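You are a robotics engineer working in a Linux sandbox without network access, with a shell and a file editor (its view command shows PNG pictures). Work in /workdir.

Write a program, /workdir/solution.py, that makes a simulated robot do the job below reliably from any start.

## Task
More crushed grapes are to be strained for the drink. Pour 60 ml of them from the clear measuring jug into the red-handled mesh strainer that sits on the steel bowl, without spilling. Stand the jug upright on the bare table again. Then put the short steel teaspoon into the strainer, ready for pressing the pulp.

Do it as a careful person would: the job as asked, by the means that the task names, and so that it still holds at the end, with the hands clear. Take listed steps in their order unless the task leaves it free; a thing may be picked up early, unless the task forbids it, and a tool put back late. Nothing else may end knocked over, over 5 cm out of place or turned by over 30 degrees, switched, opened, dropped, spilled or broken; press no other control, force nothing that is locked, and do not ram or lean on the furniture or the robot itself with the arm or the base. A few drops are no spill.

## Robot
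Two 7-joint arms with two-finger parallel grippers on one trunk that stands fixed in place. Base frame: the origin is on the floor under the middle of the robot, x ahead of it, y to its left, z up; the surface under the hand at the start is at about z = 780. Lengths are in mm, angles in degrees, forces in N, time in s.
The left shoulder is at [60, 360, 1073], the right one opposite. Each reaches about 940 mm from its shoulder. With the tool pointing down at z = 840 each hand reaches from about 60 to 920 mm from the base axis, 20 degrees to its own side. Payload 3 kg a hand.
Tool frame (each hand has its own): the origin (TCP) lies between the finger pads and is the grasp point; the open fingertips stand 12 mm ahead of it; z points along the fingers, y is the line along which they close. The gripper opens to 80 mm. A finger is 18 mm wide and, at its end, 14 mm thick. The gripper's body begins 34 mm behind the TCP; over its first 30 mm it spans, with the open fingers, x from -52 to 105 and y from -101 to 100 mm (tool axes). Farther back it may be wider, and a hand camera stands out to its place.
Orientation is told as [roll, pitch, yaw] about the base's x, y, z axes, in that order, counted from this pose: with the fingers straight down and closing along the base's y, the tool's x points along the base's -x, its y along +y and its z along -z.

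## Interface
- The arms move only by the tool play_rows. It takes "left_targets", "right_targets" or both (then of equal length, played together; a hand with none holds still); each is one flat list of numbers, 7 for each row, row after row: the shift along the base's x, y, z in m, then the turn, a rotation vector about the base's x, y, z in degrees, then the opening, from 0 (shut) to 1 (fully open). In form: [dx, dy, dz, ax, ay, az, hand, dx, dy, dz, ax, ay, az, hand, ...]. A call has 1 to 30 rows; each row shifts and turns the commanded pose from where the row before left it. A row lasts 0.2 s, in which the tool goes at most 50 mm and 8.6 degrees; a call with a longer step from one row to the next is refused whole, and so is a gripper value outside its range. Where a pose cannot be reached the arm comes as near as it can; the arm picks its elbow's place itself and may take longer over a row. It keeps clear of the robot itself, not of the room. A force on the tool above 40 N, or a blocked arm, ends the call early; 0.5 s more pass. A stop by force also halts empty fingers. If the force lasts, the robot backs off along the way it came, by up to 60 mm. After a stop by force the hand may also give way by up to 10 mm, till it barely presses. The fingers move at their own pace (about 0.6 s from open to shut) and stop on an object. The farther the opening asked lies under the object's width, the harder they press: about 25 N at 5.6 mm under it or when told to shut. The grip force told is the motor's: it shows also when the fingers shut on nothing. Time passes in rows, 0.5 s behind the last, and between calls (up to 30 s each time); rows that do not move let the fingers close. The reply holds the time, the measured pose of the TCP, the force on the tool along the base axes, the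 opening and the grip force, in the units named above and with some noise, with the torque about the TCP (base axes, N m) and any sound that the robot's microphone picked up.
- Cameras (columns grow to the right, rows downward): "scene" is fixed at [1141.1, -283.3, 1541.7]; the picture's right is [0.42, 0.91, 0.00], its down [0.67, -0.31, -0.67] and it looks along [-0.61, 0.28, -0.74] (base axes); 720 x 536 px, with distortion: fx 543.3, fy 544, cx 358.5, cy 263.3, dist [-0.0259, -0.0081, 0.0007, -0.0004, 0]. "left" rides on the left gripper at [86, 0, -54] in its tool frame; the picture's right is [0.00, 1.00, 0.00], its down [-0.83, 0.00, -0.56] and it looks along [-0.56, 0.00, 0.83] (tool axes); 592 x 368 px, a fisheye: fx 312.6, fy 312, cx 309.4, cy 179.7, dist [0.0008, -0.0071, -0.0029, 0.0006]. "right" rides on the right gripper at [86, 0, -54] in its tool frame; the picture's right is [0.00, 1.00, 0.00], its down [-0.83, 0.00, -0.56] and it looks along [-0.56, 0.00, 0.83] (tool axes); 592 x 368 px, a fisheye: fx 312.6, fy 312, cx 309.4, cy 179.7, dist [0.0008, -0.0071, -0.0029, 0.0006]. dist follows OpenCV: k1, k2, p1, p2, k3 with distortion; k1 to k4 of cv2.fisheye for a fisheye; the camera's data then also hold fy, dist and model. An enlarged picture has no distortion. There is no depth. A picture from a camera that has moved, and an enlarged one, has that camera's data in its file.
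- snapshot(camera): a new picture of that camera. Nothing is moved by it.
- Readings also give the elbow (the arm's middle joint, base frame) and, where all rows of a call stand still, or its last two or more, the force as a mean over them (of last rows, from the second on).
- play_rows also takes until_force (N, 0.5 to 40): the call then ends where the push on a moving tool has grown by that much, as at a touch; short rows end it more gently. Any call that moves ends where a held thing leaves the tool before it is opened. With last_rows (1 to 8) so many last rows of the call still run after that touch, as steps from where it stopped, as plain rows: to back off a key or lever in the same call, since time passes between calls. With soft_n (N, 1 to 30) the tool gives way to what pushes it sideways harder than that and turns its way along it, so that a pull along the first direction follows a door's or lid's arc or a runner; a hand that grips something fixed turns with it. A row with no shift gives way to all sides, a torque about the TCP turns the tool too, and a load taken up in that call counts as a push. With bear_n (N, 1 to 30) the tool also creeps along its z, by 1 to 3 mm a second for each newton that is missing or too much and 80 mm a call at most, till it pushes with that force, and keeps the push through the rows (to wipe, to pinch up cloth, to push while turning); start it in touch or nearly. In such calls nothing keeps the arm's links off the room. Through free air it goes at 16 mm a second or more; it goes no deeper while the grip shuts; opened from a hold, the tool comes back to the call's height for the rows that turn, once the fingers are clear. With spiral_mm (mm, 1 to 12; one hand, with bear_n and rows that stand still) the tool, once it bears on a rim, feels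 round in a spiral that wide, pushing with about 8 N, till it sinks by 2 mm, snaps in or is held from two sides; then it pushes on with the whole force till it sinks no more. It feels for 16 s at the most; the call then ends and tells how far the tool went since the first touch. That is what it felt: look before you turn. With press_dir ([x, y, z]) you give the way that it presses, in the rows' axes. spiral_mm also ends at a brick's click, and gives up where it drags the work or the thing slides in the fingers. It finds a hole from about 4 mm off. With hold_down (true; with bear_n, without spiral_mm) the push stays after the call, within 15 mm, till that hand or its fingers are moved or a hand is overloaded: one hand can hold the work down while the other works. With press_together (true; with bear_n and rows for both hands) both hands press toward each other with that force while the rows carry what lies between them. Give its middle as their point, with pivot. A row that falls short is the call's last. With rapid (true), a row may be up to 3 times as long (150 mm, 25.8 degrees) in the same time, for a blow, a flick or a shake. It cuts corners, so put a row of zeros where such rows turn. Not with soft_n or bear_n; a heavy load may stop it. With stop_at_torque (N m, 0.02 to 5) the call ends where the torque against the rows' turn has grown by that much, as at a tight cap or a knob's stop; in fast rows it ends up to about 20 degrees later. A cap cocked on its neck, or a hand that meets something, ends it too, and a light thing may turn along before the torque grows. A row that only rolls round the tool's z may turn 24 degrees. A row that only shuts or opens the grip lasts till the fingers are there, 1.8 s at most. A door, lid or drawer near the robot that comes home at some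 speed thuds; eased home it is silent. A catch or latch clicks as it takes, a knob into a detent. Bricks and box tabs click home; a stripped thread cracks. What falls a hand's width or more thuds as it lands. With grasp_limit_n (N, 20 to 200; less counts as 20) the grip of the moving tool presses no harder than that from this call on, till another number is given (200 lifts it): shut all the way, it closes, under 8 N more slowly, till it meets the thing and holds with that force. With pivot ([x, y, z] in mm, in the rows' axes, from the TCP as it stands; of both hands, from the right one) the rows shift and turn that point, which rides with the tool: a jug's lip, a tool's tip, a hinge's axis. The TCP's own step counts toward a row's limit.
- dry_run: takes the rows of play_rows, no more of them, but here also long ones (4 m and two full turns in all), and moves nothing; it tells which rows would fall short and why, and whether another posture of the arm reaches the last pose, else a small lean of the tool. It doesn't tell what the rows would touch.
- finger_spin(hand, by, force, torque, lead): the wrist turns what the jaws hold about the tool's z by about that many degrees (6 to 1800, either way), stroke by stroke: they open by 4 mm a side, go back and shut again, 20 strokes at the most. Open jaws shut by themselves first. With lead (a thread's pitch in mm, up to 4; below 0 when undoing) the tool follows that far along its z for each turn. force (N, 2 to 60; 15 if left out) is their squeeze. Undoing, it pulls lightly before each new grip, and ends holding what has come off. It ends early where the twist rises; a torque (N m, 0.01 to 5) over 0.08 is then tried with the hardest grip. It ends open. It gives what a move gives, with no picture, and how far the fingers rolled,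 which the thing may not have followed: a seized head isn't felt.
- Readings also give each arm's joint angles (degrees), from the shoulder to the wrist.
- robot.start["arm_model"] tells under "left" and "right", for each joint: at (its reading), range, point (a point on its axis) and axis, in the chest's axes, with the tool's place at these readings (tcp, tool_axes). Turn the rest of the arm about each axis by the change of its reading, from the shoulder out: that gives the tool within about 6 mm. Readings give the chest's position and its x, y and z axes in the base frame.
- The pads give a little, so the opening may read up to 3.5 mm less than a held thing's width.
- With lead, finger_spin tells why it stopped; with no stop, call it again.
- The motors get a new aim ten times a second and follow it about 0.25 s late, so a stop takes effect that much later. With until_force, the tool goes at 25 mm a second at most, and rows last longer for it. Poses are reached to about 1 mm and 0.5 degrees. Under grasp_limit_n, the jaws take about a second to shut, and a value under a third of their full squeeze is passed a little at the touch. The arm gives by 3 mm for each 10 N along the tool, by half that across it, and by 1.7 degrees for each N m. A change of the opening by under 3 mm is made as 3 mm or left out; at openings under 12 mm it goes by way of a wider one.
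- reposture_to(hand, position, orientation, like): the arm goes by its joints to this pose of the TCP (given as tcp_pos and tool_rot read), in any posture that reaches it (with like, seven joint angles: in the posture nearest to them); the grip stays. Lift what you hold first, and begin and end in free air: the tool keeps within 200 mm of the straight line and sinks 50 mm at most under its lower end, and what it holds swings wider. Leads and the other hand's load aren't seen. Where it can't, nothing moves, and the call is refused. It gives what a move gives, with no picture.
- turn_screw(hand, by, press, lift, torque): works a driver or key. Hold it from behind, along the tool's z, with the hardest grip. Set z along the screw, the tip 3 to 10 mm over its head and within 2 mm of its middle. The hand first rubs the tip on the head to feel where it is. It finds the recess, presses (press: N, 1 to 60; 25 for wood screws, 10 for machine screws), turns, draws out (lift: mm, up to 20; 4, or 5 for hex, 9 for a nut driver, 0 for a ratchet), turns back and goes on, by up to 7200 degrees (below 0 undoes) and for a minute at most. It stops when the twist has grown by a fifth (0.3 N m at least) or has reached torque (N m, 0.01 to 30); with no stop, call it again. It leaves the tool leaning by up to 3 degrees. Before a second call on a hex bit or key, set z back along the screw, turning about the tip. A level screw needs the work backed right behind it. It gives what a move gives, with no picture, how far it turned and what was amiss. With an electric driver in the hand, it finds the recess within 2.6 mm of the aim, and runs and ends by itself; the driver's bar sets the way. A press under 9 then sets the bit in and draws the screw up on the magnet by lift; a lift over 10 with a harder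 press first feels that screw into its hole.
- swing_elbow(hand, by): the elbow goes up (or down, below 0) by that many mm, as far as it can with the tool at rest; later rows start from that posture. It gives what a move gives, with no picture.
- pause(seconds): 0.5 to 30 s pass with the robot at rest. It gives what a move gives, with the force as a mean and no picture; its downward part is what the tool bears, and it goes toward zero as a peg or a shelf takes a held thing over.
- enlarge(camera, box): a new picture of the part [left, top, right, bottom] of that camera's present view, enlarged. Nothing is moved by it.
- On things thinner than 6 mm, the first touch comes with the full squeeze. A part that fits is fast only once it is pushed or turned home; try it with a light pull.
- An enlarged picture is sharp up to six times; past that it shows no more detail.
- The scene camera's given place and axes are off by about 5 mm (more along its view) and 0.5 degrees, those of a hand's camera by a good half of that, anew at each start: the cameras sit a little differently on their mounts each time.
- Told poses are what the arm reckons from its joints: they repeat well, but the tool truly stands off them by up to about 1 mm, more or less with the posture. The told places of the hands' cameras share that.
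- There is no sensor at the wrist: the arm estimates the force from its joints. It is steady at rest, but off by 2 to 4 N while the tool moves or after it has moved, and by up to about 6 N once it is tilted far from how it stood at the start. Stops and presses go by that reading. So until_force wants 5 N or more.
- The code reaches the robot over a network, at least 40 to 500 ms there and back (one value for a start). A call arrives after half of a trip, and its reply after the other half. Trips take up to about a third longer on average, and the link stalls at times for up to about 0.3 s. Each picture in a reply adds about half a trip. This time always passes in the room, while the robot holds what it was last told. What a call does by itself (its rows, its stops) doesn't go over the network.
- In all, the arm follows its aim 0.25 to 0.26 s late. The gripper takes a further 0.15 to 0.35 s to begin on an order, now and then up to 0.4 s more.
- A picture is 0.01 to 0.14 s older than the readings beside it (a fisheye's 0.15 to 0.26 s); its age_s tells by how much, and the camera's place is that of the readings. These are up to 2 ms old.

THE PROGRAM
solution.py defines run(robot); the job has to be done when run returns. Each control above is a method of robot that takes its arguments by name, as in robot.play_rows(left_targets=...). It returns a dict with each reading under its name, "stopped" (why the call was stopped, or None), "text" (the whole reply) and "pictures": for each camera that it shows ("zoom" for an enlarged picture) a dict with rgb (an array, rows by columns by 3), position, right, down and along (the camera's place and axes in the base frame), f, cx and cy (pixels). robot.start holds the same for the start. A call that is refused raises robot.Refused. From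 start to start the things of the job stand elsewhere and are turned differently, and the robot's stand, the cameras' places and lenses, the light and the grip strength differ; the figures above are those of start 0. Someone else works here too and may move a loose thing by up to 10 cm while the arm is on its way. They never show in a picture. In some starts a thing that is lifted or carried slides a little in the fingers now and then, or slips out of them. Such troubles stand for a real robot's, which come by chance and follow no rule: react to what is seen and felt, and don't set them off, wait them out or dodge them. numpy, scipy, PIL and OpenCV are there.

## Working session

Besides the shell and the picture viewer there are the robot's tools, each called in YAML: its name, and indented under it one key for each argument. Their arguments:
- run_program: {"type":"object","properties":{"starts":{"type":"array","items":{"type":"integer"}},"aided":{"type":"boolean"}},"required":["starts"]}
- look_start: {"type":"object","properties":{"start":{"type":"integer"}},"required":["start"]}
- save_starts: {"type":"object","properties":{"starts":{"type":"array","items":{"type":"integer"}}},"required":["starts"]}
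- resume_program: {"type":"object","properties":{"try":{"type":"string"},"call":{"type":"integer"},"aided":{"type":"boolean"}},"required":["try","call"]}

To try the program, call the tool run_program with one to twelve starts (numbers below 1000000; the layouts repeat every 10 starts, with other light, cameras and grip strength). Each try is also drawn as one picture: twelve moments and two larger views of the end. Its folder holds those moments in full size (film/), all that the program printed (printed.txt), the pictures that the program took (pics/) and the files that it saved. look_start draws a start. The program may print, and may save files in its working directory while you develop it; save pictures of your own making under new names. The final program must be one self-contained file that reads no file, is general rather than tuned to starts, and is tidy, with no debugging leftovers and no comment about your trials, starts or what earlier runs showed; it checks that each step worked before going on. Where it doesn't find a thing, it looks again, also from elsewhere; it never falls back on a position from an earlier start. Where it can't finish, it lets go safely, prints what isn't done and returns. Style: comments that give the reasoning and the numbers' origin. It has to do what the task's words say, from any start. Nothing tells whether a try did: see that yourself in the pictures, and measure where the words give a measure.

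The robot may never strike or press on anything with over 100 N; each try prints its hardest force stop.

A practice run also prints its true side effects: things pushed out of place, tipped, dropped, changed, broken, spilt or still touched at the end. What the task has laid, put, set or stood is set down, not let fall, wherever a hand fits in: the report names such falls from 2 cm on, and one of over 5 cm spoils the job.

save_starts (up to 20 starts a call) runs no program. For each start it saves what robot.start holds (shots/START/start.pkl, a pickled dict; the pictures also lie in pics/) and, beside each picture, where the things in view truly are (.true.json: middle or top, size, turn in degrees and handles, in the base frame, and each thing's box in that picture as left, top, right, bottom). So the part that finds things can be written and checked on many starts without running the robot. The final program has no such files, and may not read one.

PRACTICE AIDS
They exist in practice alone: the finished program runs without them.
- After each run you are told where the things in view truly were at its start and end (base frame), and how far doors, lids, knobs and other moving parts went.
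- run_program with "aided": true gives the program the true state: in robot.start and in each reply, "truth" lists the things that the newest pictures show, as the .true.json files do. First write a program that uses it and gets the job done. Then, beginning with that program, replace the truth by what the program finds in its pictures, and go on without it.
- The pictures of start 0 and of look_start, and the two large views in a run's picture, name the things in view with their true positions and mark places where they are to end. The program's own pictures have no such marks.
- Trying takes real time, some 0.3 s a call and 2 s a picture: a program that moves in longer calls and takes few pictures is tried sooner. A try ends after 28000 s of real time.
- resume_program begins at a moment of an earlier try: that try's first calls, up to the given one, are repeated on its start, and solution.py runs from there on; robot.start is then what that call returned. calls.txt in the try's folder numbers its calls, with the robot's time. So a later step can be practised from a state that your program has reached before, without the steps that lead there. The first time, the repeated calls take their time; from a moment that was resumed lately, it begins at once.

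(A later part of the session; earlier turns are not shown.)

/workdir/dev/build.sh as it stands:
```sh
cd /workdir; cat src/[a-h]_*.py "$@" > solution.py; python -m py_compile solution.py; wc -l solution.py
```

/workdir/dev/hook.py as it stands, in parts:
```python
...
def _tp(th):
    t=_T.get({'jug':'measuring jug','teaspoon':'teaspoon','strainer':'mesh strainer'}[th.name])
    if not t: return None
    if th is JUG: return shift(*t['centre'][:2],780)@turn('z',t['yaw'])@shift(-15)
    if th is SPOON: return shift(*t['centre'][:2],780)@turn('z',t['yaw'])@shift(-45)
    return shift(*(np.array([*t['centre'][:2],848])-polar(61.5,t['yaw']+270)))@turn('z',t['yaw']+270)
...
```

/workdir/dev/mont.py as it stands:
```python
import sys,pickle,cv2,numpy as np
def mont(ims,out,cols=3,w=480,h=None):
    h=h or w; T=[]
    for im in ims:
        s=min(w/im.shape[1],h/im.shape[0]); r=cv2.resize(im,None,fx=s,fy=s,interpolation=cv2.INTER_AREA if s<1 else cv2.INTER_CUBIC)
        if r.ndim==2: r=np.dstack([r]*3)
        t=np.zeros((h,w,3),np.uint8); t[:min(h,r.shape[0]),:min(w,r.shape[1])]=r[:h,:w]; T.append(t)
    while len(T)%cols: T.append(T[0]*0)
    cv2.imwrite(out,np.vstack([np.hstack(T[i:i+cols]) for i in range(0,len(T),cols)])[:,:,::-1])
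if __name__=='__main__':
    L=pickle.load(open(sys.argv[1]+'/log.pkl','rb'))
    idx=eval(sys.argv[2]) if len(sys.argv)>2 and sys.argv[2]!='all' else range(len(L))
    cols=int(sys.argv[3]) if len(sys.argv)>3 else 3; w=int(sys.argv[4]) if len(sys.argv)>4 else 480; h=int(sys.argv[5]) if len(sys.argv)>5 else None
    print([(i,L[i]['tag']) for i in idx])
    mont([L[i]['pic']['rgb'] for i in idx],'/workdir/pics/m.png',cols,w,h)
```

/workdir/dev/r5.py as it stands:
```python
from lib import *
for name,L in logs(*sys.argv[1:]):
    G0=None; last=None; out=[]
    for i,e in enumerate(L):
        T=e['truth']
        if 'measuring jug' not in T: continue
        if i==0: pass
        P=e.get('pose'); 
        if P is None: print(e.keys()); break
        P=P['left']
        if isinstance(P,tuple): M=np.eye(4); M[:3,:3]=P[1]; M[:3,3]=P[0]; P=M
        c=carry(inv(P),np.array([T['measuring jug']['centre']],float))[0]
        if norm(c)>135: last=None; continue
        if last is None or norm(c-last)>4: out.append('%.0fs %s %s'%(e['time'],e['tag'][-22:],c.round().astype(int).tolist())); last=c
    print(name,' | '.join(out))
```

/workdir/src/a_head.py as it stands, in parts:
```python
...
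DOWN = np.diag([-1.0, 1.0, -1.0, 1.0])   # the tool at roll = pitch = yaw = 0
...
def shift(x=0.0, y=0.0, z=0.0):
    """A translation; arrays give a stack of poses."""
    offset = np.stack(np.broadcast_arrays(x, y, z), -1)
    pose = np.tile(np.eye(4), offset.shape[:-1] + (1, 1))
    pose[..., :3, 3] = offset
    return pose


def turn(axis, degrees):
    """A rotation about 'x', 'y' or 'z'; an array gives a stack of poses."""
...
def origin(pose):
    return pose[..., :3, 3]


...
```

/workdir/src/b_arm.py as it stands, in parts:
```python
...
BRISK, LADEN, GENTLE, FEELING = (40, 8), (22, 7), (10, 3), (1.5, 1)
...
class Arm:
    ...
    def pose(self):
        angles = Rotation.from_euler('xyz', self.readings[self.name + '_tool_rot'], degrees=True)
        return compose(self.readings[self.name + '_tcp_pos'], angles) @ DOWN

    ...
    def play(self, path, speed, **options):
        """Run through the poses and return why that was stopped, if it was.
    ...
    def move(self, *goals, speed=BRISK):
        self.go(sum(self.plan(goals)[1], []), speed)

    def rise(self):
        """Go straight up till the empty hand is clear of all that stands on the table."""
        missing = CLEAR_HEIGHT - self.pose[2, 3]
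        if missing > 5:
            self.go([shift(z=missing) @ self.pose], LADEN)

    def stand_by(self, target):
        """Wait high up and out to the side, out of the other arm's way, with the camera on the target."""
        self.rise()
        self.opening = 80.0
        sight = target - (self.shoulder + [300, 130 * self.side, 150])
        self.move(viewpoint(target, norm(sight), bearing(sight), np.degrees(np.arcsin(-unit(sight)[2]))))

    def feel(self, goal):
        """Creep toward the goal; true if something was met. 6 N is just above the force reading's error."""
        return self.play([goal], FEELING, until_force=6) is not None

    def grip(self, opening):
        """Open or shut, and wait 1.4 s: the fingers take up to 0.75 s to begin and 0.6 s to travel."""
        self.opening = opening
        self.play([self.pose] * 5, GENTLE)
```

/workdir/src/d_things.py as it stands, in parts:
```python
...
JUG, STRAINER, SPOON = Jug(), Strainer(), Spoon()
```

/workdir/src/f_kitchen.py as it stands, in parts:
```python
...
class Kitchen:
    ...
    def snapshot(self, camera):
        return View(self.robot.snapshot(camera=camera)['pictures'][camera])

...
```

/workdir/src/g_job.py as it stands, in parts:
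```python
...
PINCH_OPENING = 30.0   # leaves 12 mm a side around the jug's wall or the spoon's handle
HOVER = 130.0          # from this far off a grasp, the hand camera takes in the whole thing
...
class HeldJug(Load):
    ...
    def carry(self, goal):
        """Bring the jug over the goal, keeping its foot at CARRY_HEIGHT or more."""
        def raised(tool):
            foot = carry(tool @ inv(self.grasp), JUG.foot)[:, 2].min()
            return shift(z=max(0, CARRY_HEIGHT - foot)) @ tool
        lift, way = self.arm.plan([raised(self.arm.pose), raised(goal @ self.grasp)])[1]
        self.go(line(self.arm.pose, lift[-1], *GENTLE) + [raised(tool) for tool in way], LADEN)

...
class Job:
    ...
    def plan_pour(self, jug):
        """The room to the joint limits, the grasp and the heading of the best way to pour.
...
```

```bash
cd /workdir && ls runs/021_start132 && cat runs/021_start132/calls.txt | cut -c1-220 | sed -n 1,60p; python dev/cp.py 021_132 | cut -c1-1500; cat dev/weigh.py dev/faults.py
```

```text
calls.txt
film
film.png
log.pkl
pics
printed.txt
solution.py
1 1.9 s play_rows
2 4.4 s play_rows
3 4.7 s snapshot
4 5.2 s snapshot
5 5.8 s snapshot
6 6.3 s enlarge
7 8.7 s enlarge
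8 12.6 s enlarge
9 16.8 s play_rows
10 19.2 s play_rows
11 19.5 s enlarge
12 27.9 s play_rows
13 29.2 s play_rows
14 31.7 s play_rows
15 34.1 s play_rows
16 34.4 s snapshot
17 34.9 s snapshot
18 35.4 s snapshot
19 36.0 s enlarge
20 41.9 s play_rows
21 44.8 s play_rows
22 45.1 s enlarge
23 52.9 s play_rows
24 53.3 s snapshot
25 62.1 s play_rows
26 64.6 s play_rows
27 64.9 s snapshot
28 67.1 s play_rows
29 67.5 s snapshot
30 70.3 s play_rows
31 72.6 s play_rows
32 75.6 s play_rows
33 77.0 s play_rows
34 79.5 s play_rows
35 81.9 s play_rows
36 82.3 s snapshot
37 82.8 s snapshot
38 83.3 s snapshot
39 83.8 s enlarge
40 87.1 s enlarge
41 89.9 s enlarge
42 93.9 s enlarge
43 97.6 s snapshot
44 100.7 s enlarge
45 105.3 s enlarge
46 108.9 s enlarge
47 112.0 s enlarge
48 117.7 s play_rows
49 119.8 s play_rows
50 120.1 s snapshot
51 120.6 s snapshot
52 121.1 s snapshot
53 121.6 s enlarge
54 124.9 s enlarge
55 127.8 s enlarge
56 131.4 s enlarge
57 135.1 s enlarge
58 138.3 s enlarge
59 142.4 s enlarge
60 146.0 s enlarge
== 021_start132 | 4 fit 3:Sl.65[10,-5,3] 4:Jl.63 5:Tr.69 | 4 plan_pour room 8 z 117 heading 87 
  FAULT jug
 | 19 fit 6:Jl.16[-97,-22,-139] 
  Setback: the jug is not where it was.
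 | 34 fit 10:Jl.63 | 34 plan_pour room 8 z 117 heading 87 | 45 fit 11:Jl.76 12:Jl.61 | 67 stop z1018.4 #67 stop go.go stopped in row 8 (left hand): the held thing left the tool; the comman [431.1,144.9,1018.4] [2.1,0.7,0.6] 0.0 
  Setback: the left hand did not get to its place (stopped in row 8 (left hand): the held thing left the tool; the commanded pose is now the measured one).
 | 82 fit 18:Jl.19[250,-19,98] 19:Jr.18[251,-6,137] 20:Js.16[252,-46,84] 21:Jr.12[846,191,-53] 22:Jl.04[855,200,-102] 23:Js.12[898,188,-97] 24:Jl.20[563,-99,-7] 25:Jr.18[544,-109,-59] 26:Js.14[543,-120,67] 30:Jl.19[256,-9,-107] 31:Jr.13[274,-24,123] 32:Js.16[243,-2,-46] 33:Jl.20[568,-139,49] 34:Jr.20[526,-145,104] 35:Js.14[548,-123,72] 36:Jr.20[850,207,-3] 37:Jl.15[807,211,-1] 38:Js.13[815,195,171] 42:Jl.15[243,-3,45] 43:Jr.03[238,2,-75] 44:Js.16[252,7,-52] 45:Jl.24[513,-52,66] 46:Jr.19[500,-21,63] 47:Js.16[515,-27,-35] 48:Jl.26[545,-121,148] 49:Jr.22[552,-125,64] 50:Js.15[541,-120,69] 
  Traceback (most recent call last):
 
  File "solution.py",line 1143,in run
 
  try: _main(_R(robot))
 
  File "solution.py",line 1165,in _main
 
  persist(robot,first,8,job.let_go); _weigh(job,robot,'w0'); job.return_jug()
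 
  File "solution.py",line 1066,in persist
 
  return step()
 
  File "solution.py",line 1161,in first
 
  room,grasp,h=job.plan_pour(k.find(JUG))
 
  File "solution.py",line 621,in find
 
  raise Impasse(f'the {thing.name} is nowhere to be seen')
 
  <run_path>.Impasse: the jug is nowhere to be seen
 | 157 real 617 pics 51

def _weigh(job,robot,tag):
    jug=job.load; arm=job.left; S=origin(job.kitchen.places[STRAINER]); SC=S+[-72,619,0]
    job.right.stand_by(S)
    place=shift(SC[0]+20,SC[1],799)@turn('z',-80)
    jug.carry(place); jug.track(); jug.go([shift(z=35)@place@jug.grasp],GENTLE); jug.track(); jug.go([shift(z=25)@place@jug.grasp],GENTLE)
    arm.feel(shift(z=-10)@place@jug.grasp); arm.grip(30); g=place@jug.first_grasp
    arm.go([shift(z=80)@arm.pose],LADEN); up=arm.pose
    arm.go([shift(-70,0,20)@arm.pose]); v=job.kitchen.close_up('left',np.array([SC[0]-80,SC[1],800]),60)
    cv2.imwrite(tag+'.png',v.picture['rgb'][...,::-1])
    arm.move(g@shift(z=-80)); arm.play([g],(5,1),until_force=8); arm.grip(0); job.load=HeldJug(job.kitchen,arm,jug.first_grasp)
def _main(robot):
    job=Job(robot); k=job.kitchen
    def first():
        room,grasp,h=job.plan_pour(k.find(JUG))
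        if room<3: job.turn_jug(); room,grasp,h=job.plan_pour(k.find(JUG))
        job.take_jug(job.left,grasp)
        for z in (50,120): job.load.go([shift(z=z)@k.find(JUG)@job.load.grasp],GENTLE); job.load.check(8)
    persist(robot,first,8,job.let_go); _weigh(job,robot,'w0'); job.return_jug()
    persist(robot,job.pour,8,job.let_go); _weigh(job,robot,'w1')
    persist(robot,job.stand_jug,8,job.let_go); persist(robot,job.lay_spoon,8,job.let_go); job.let_go(); print('Done')

_done=set()
def _once(k):
    if k in _done: return False
    _done.add(k); print('FAULT',k); return True
def _before(c,n,fn):
    o=getattr(c,n)
    def f(s,*a,**k):
        fn(s,*a); return o(s,*a,**k)
    setattr(c,n,f)
def _bump(th,x,y,yaw=0): K=_J[0].kitchen.places; K[th]=shift(x,y)@K[th]@turn('z',yaw)
def _on(): return _tp(STRAINER)[1,3]>20
_before(Job,'take_jug',lambda s,*a:_on() and _once('jug') and _bump(JUG,40,70,20))
_wrap(Kitchen,'confirm',lambda s,r,th,*a:th is STRAINER and _on() and _once('strainer') and _bump(STRAINER,-30,50))
_before(Job,'take_spoon',lambda s,*a:_on() and _once('spoon') and _bump(SPOON,50,60,20))
_wrap(HeldSpoon,'track',lambda s,r:_on() and _once('strainer2') and _bump(STRAINER,-60,-50))
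_rd=Gauge.read; _n=[0]
def _read(s,v):
    r=_rd(s,v)
    if _on() and r and r>55 and _n[0]<2: _n[0]+=1; return None
    return r
Gauge.read=_read
```

```bash
cd /workdir/dev && python r5.py 014 015 016 017 018 019 020 021 2>&1 | cut -c1-420
```

```text
014_start1 13s jug hover2 [13, 41, 107] | 18s jug shut [12, 41, 53] | 21s jug lift [18, 39, 69]
014_start16 18s jug hover2 [12, 41, 109] | 24s jug shut [11, 41, 52]
014_start2 14s jug hover2 [3, 42, 110] | 19s jug shut [3, 41, 53]
014_start3 21s jug hover2 [13, 41, 108] | 27s jug shut [11, 40, 53] | 31s jug lift [18, 39, 66] | 72s pool 94 [24, 41, 64] | 102s jug back [30, 40, 76]
014_start5 20s jug hover2 [13, 42, 107] | 26s jug shut [11, 40, 53]
014_start8 12s jug hover2 [3, 42, 110] | 17s jug shut [3, 40, 54]
015_start0 6s  [2, 41, 119]
015_start1 
015_start10 5s  [1, 41, 118]
015_start11 9s  [3, 42, 118]
015_start13 
015_start20 6s  [2, 41, 118]
015_start3 9s  [1, 43, 118]
015_start4 5s  [1, 40, 118]
016_start107 20s spot.close_up.snapshot [1, 44, 108] | 26s init__._match.snapshot [1, 41, 50]
016_start108 20s spot.close_up.snapshot [15, 42, 106] | 44s spot.close_up.snapshot [16, 42, 106] | 69s spot.close_up.snapshot [16, 42, 106] | 95s spot.close_up.snapshot [15, 42, 106] | 122s spot.close_up.snapshot [15, 41, 106] | 147s spot.close_up.snapshot [16, 41, 106] | 171s spot.close_up.snapshot [16, 43, 105] | 196s spot.close_up.snapshot [17, 41, 106]
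017_start118 28s spot.close_up.snapshot [14, 42, 107] | 36s init__._match.snapshot [18, 40, 46] | 54s spot.close_up.snapshot [-3, 42, 110] | 63s init__._match.snapshot [0, 42, 49]
017_start124 
017_start126 26s spot.close_up.snapshot [4, 39, 109] | 34s init__._match.snapshot [4, 39, 48] | 47s track._match.snapshot [16, 16, 95] | 49s track._match.snapshot [11, 14, 96]
017_start129 19s spot.close_up.snapshot [2, 42, 109] | 26s init__._match.snapshot [0, 41, 48]
019_start118 28s spot.close_up.snapshot [14, 43, 107] | 36s init__._match.snapshot [15, 40, 46] | 54s spot.close_up.snapshot [-3, 41, 109] | 62s init__._match.snapshot [-1, 42, 49] | 99s init__._match.snapshot [-1, 41, 49] | 135s spot.close_up.snapshot [-3, 42, 109] | 143s init__._match.snapshot [0, 42, 50] | 268s init__._match.snapshot [-1, 41, 48]
019_start124 18s spot.close_up.snapshot [10, 39, 107] | 25s init__._match.snapshot [2, 41, 48] | 60s init__._match.snapshot [1, 41, 49] | 92s spot.close_up.snapshot [7, 39, 109] | 115s spot.close_up.snapshot [8, 39, 107] | 137s spot.close_up.snapshot [7, 39, 107] | 144s init__._match.snapshot [3, 40, 48] | 243s init__._match.snapshot [2, 40, 50]
019_start126 27s spot.close_up.snapshot [4, 41, 107] | 34s init__._match.snapshot [4, 39, 49] | 36s .track._match.snapshot [7, 39, 67] | 71s spot.close_up.snapshot [5, 39, 108] | 79s init__._match.snapshot [3, 40, 47] | 118s init__._match.snapshot [3, 41, 47] | 154s spot.close_up.snapshot [-6, 45, 110] | 162s init__._match.snapshot [3, 40, 48] | 271s init__._match.snapshot [0, 41, 50]
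019_start129 20s spot.close_up.snapshot [2, 43, 109] | 27s init__._match.snapshot [2, 40, 47] | 61s init__._match.snapshot [3, 40, 49] | 91s spot.close_up.snapshot [2, 40, 109] | 98s init__._match.snapshot [1, 41, 48] | 194s init__._match.snapshot [3, 41, 49]
020_start130 26s spot.close_up.snapshot [-2, 42, 109] | 36s init__._match.snapshot [-1, 42, 47] | 120s .track._match.snapshot [3, 40, 51]
020_start131 28s spot.close_up.snapshot [0, 41, 108] | 38s init__._match.snapshot [0, 41, 49] | 53s .track._match.snapshot [4, 40, 50]
020_start132 26s spot.close_up.snapshot [7, 39, 108] | 36s init__._match.snapshot [4, 40, 47]
020_start133 27s spot.close_up.snapshot [1, 40, 108] | 37s init__._match.snapshot [1, 40, 48]
020_start135 23s spot.close_up.snapshot [0, 43, 110] | 33s init__._match.snapshot [2, 40, 48]
020_start137 28s spot.close_up.snapshot [0, 40, 109] | 38s init__._match.snapshot [2, 41, 48]
021_start130 28s spot.close_up.snapshot [-1, 42, 109] | 39s init__._match.snapshot [-1, 42, 49] | 55s track._match.snapshot [4, 41, 63] | 78s init__._match.snapshot [2, 41, 51] | 93s .track._match.snapshot [5, 41, 68] | 119s spot.close_up.snapshot [-2, 42, 110] | 130s init__._match.snapshot [0, 41, 49] | 172s ur.dose.level.close_up [4, 41, 48] | 240s init__._match.snapshot [1, 40, 50] | 256s .track._match.snapshot [4
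021_start132 53s spot.close_up.snapshot [6, 40, 106] | 65s init__._match.snapshot [5, 40, 48]
021_start149 56s spot.close_up.snapshot [7, 41, 108] | 66s init__._match.snapshot [4, 39, 48] | 98s init__._match.snapshot [3, 40, 50] | 133s spot.close_up.snapshot [6, 41, 106] | 143s init__._match.snapshot [3, 40, 49] | 216s spot.close_up.snapshot [7, 42, 108] | 227s init__._match.snapshot [3, 40, 48] | 270s spot.close_up.snapshot [7, 41, 108] | 281s init__._match.snapshot [3, 39, 49] | 324s spot.close_up.snapshot 
```

```bash
cd /workdir && grep -H "left the tool" runs/*/printed.txt | grep -v Setback | sed 's/stopped in//; s/the held thing left the tool; the comman[a-z ]*//' | cut -c1-200; grep -H "match" runs/0{17,19,20,21}*/printed.txt | awk '{ if ($NF>4 || $NF<1.5) print }' | cut -c1-150; cat dev/lib.py
```

```text
runs/005_start4/printed.txt:STOPPED  row 9 (right hand): 
runs/005_start4/printed.txt:STOPPED  row 6 (right hand): 
runs/006_start4/printed.txt:STOPPED  row 5 (left hand): 
runs/014_start3/printed.txt:SETBACK the right hand did not get to its place ( row 6 (right hand): ) spoon lift time: 140.1
runs/020_start131/printed.txt:#167 stop lay_spoon.go.go  row 5 (left hand): [433.9, -211.7, 837.8] [0.6, 1.3, -0.9] 0.0
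runs/021_start132/printed.txt:#67 stop go.go  row 8 (left hand): [431.1, 144.9, 1018.4] [2.1, 0.7, 0.6] 0.0
runs/021_start149/printed.txt:#857 stop lay_spoon.go.go  row 4 (right hand): the held thing left the tool; the comma [484.4, -221.9, 907.6] [0.0, 0.1, 0.6] 0.0
runs/017_start118/printed.txt:#63 match 14 0.79 [3, -5, -7] 4.3
runs/017_start118/printed.txt:#65 match 15 0.78 [0, 0, 0] 4.3
runs/017_start118/printed.txt:#74 match 16 0.69 [1, 0, 0] 4.3
runs/017_start118/printed.txt:#77 match 17 0.69 [-1, 2, 1] 4.3
runs/019_start118/printed.txt:#36 match 11 0.16 [4, -1, -4] 4.3
runs/019_start118/printed.txt:#99 match 20 0.82 [1, -4, -8] 4.3
runs/019_start118/printed.txt:#102 match 23 0.82 [0, 0, 0] 4.3
runs/019_start118/printed.txt:#112 match 24 0.83 [0, 0, 1] 4.3
runs/019_start118/printed.txt:#115 match 25 0.84 [0, 1, 1] 4.3
runs/019_start118/printed.txt:#143 match 28 0.86 [2, -4, -7] 4.3
runs/019_start118/printed.txt:#146 match 29 0.86 [0, 0, 0] 4.3
runs/019_start118/printed.txt:#149 match 30 0.86 [1, 0, 0] 4.3
runs/019_start118/printed.txt:#158 match 32 0.65 [-1, 3, 1] 4.3
runs/019_start118/printed.txt:#166 match 38 0.74 [0, 0, 0] 4.3
runs/019_start118/printed.txt:#174 match 40 0.75 [0, 0, -1] 4.3
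runs/019_start118/printed.txt:#176 match 42 0.71 [-1, 1, 0] 4.3
runs/019_start118/printed.txt:#179 match 44 0.71 [0, 1, 0] 4.3
runs/019_start118/printed.txt:#182 match 46 0.67 [0, 2, 1] 4.3
runs/019_start118/printed.txt:#185 match 48 0.65 [-1, 1, 0] 4.3
runs/019_start118/printed.txt:#187 match 50 0.63 [0, 2, 0] 4.3
runs/019_start118/printed.txt:#190 match 52 0.68 [0, 1, 0] 4.3
runs/019_start118/printed.txt:#192 match 54 0.68 [0, 0, 0] 4.3
runs/019_start118/printed.txt:#268 match 77 0.74 [1, -4, -6] 4.3
runs/019_start118/printed.txt:#271 match 80 0.74 [0, 0, 0] 4.3
runs/019_start118/printed.txt:#281 match 81 0.86 [0, -1, 0] 4.3
runs/019_start118/printed.txt:#284 match 82 0.86 [1, -1, 0] 4.3
runs/021_start132/printed.txt:#65 match 13 0.80 [0, -1, 7] 4.3
runs/021_start132/printed.txt:#67 match 14 0.72 [0, 1, 1] 4.2
runs/021_start149/printed.txt:#281 match 47 0.88 [-4, 2, 1] 4.1
runs/021_start149/printed.txt:#283 match 48 0.90 [-2, 5, 2] 4.1
runs/021_start149/printed.txt:#335 match 54 0.89 [-3, 2, 0] 4.1
runs/021_start149/printed.txt:#337 match 55 0.92 [-2, 5, 2] 4.1
runs/021_start149/printed.txt:#388 match 61 0.88 [-3, 2, 0] 4.1
runs/021_start149/printed.txt:#390 match 62 0.90 [-1, 4, 2] 4.1
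runs/021_start149/printed.txt:#393 match 63 0.90 [-1, 4, 2] 4.1
runs/021_start149/printed.txt:#397 match 65 0.89 [-1, 5, 2] 4.1
runs/021_start149/printed.txt:#400 match 66 0.89 [-1, 4, 2] 4.1
runs/021_start149/printed.txt:#545 match 108 0.85 [-3, 3, 1] 4.4
runs/021_start149/printed.txt:#547 match 109 0.88 [-1, 4, 2] 4.4
runs/021_start149/printed.txt:#550 match 110 0.87 [-1, 4, 2] 4.4
import pickle,time,sys,json,glob,os
sys.path.insert(0,'/workdir/dev')
from mont import mont
for f in sorted(glob.glob('/workdir/src/[a-x]_*.py')): exec(compile(open(f).read(),f,'exec'))
np.set_printoptions(suppress=True,linewidth=170,legacy='1.25')
def draw(v,sets,s=2,rad=1):
    im=cv2.resize(v.picture['rgb'],None,fx=s,fy=s,interpolation=cv2.INTER_CUBIC)
    for Q,c in zip(sets,[(0,255,0),(255,255,0),(0,255,255),(255,0,255)]*9):
        for u in v.pixels(Q.reshape(-1,3)):
            if abs(u).max()<9000: cv2.circle(im,tuple(int(x) for x in np.round((u+.5)*s-.5)),rad,c,-1)
    return im
def logs(*pre):
    for d in sorted(sum((glob.glob('/workdir/runs/'+p+'*') for p in pre),[])):
        if os.path.exists(d+'/log.pkl'): yield d[14:],pickle.load(open(d+'/log.pkl','rb'))
def tJ(T): t=T['measuring jug']; return shift(*t['centre'][:2],780)@turn('z',t['yaw'])@shift(-15)
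def tQ(T): t=T['teaspoon']; return shift(*t['centre'][:2],780)@turn('z',t['yaw'])@shift(-45)
def tS(T): t=T['mesh strainer']; return shift(*(np.array([*t['centre'][:2],848])-polar(61.5,t['yaw']+270)))@turn('z',t['yaw']+270)
def shot(i):
    T={}
    for k in (i%10,i%10+10):
      for c in ['scene','left','right']:
        for t in json.load(open(f'/workdir/shots/{k}/pics/000_{c}.true.json'))['things']: T[t['name']]=t
    return pickle.load(open(f'/workdir/shots/{i}/start.pkl','rb')),T
def err(A,B):
    d=inv(B)@A; return np.r_[origin(d),bearing(d[:3,0])].round(1)
```

```bash
cd /workdir && cat > dev/lifts.py <<'EOF'

# compares two ways of holding the jug: upright, or hanging under the pinch
def _main(robot):
    job=Job(robot); k=job.kitchen; arm=job.left
    k.places[STRAINER]=_tp(STRAINER); k.places[JUG]=_tp(JUG)
    job.right.stand_by(origin(k.places[STRAINER]))
    room,grasp,h=job.plan_pour(k.places[JUG])
    arm.opening=PINCH_OPENING; arm.move(_tp(JUG)@grasp@shift(z=-HOVER))
    def rel():
        k.snapshot('left'); return carry(inv(arm.pose),np.array([_T['measuring jug']['centre']],float))[0]
    odd=int(abs(robot.start['left_tcp_pos'][0])*10)%2
    for n in range(10):
        hang=(n+odd)%2; J=_tp(JUG); k.places[JUG]=J
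        arm.play([J@grasp@shift(z=-60)]*(n==0)+[J@grasp],GENTLE); arm.grip(0); g=inv(J)@arm.pose
        c0=carry(inv(arm.pose),np.array([_T['measuring jug']['centre']],float))[0]; w=arm.width; F=job.readings['left_gripper_force']
        def tilted(t): return J@turn('z',-33.75)@shift(-50)@turn('y',-t)@shift(50)@turn('z',33.75)
        T=40*hang
        if hang: st=arm.play([tilted(t)@g for t in range(5,41,5)],(22,6))
        up=shift(z=123)@tilted(T)@g
        st=arm.play([up],GENTLE) or arm.play([shift(60,-100)@up,up],LADEN)
        c1=rel(); print('LIFT',n,'hang' if hang else 'up','w',w,'F',F,'slide',(c1-c0).round().astype(int).tolist(),arm.width,'OUT z%.0f'%(arm.pose[2,3]-up[2,3]+123) if st else '')
        if st:
            arm.grip(30); k.snapshot('scene')
            if abs(_T['measuring jug']['centre'][2]-852.5)>3: return
            arm.rise(); arm.move(_tp(JUG)@grasp@shift(z=-60)); continue
        g=g@shift(*(c0-c1))
        st=arm.play([shift(z=20)@tilted(T)@g]+[shift(z=20)@tilted(t)@g for t in range(T,-1,-5)]+[shift(z=8)@J@g],(15,6))
        arm.feel(shift(z=-10)@J@g); p=arm.pose; arm.grip(30); k.snapshot('left')
        c2=carry(inv(p),np.array([_T['measuring jug']['centre']],float))[0]
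        if norm(c2-c1)>4: print('  DOWN',(c2-c1).round(),st)
        if abs(_T['measuring jug']['centre'][2]-852.5)>3: print(_T['measuring jug']); return
EOF
bash dev/build.sh dev/hook.py dev/lifts.py
```

```text
1177 solution.py
```

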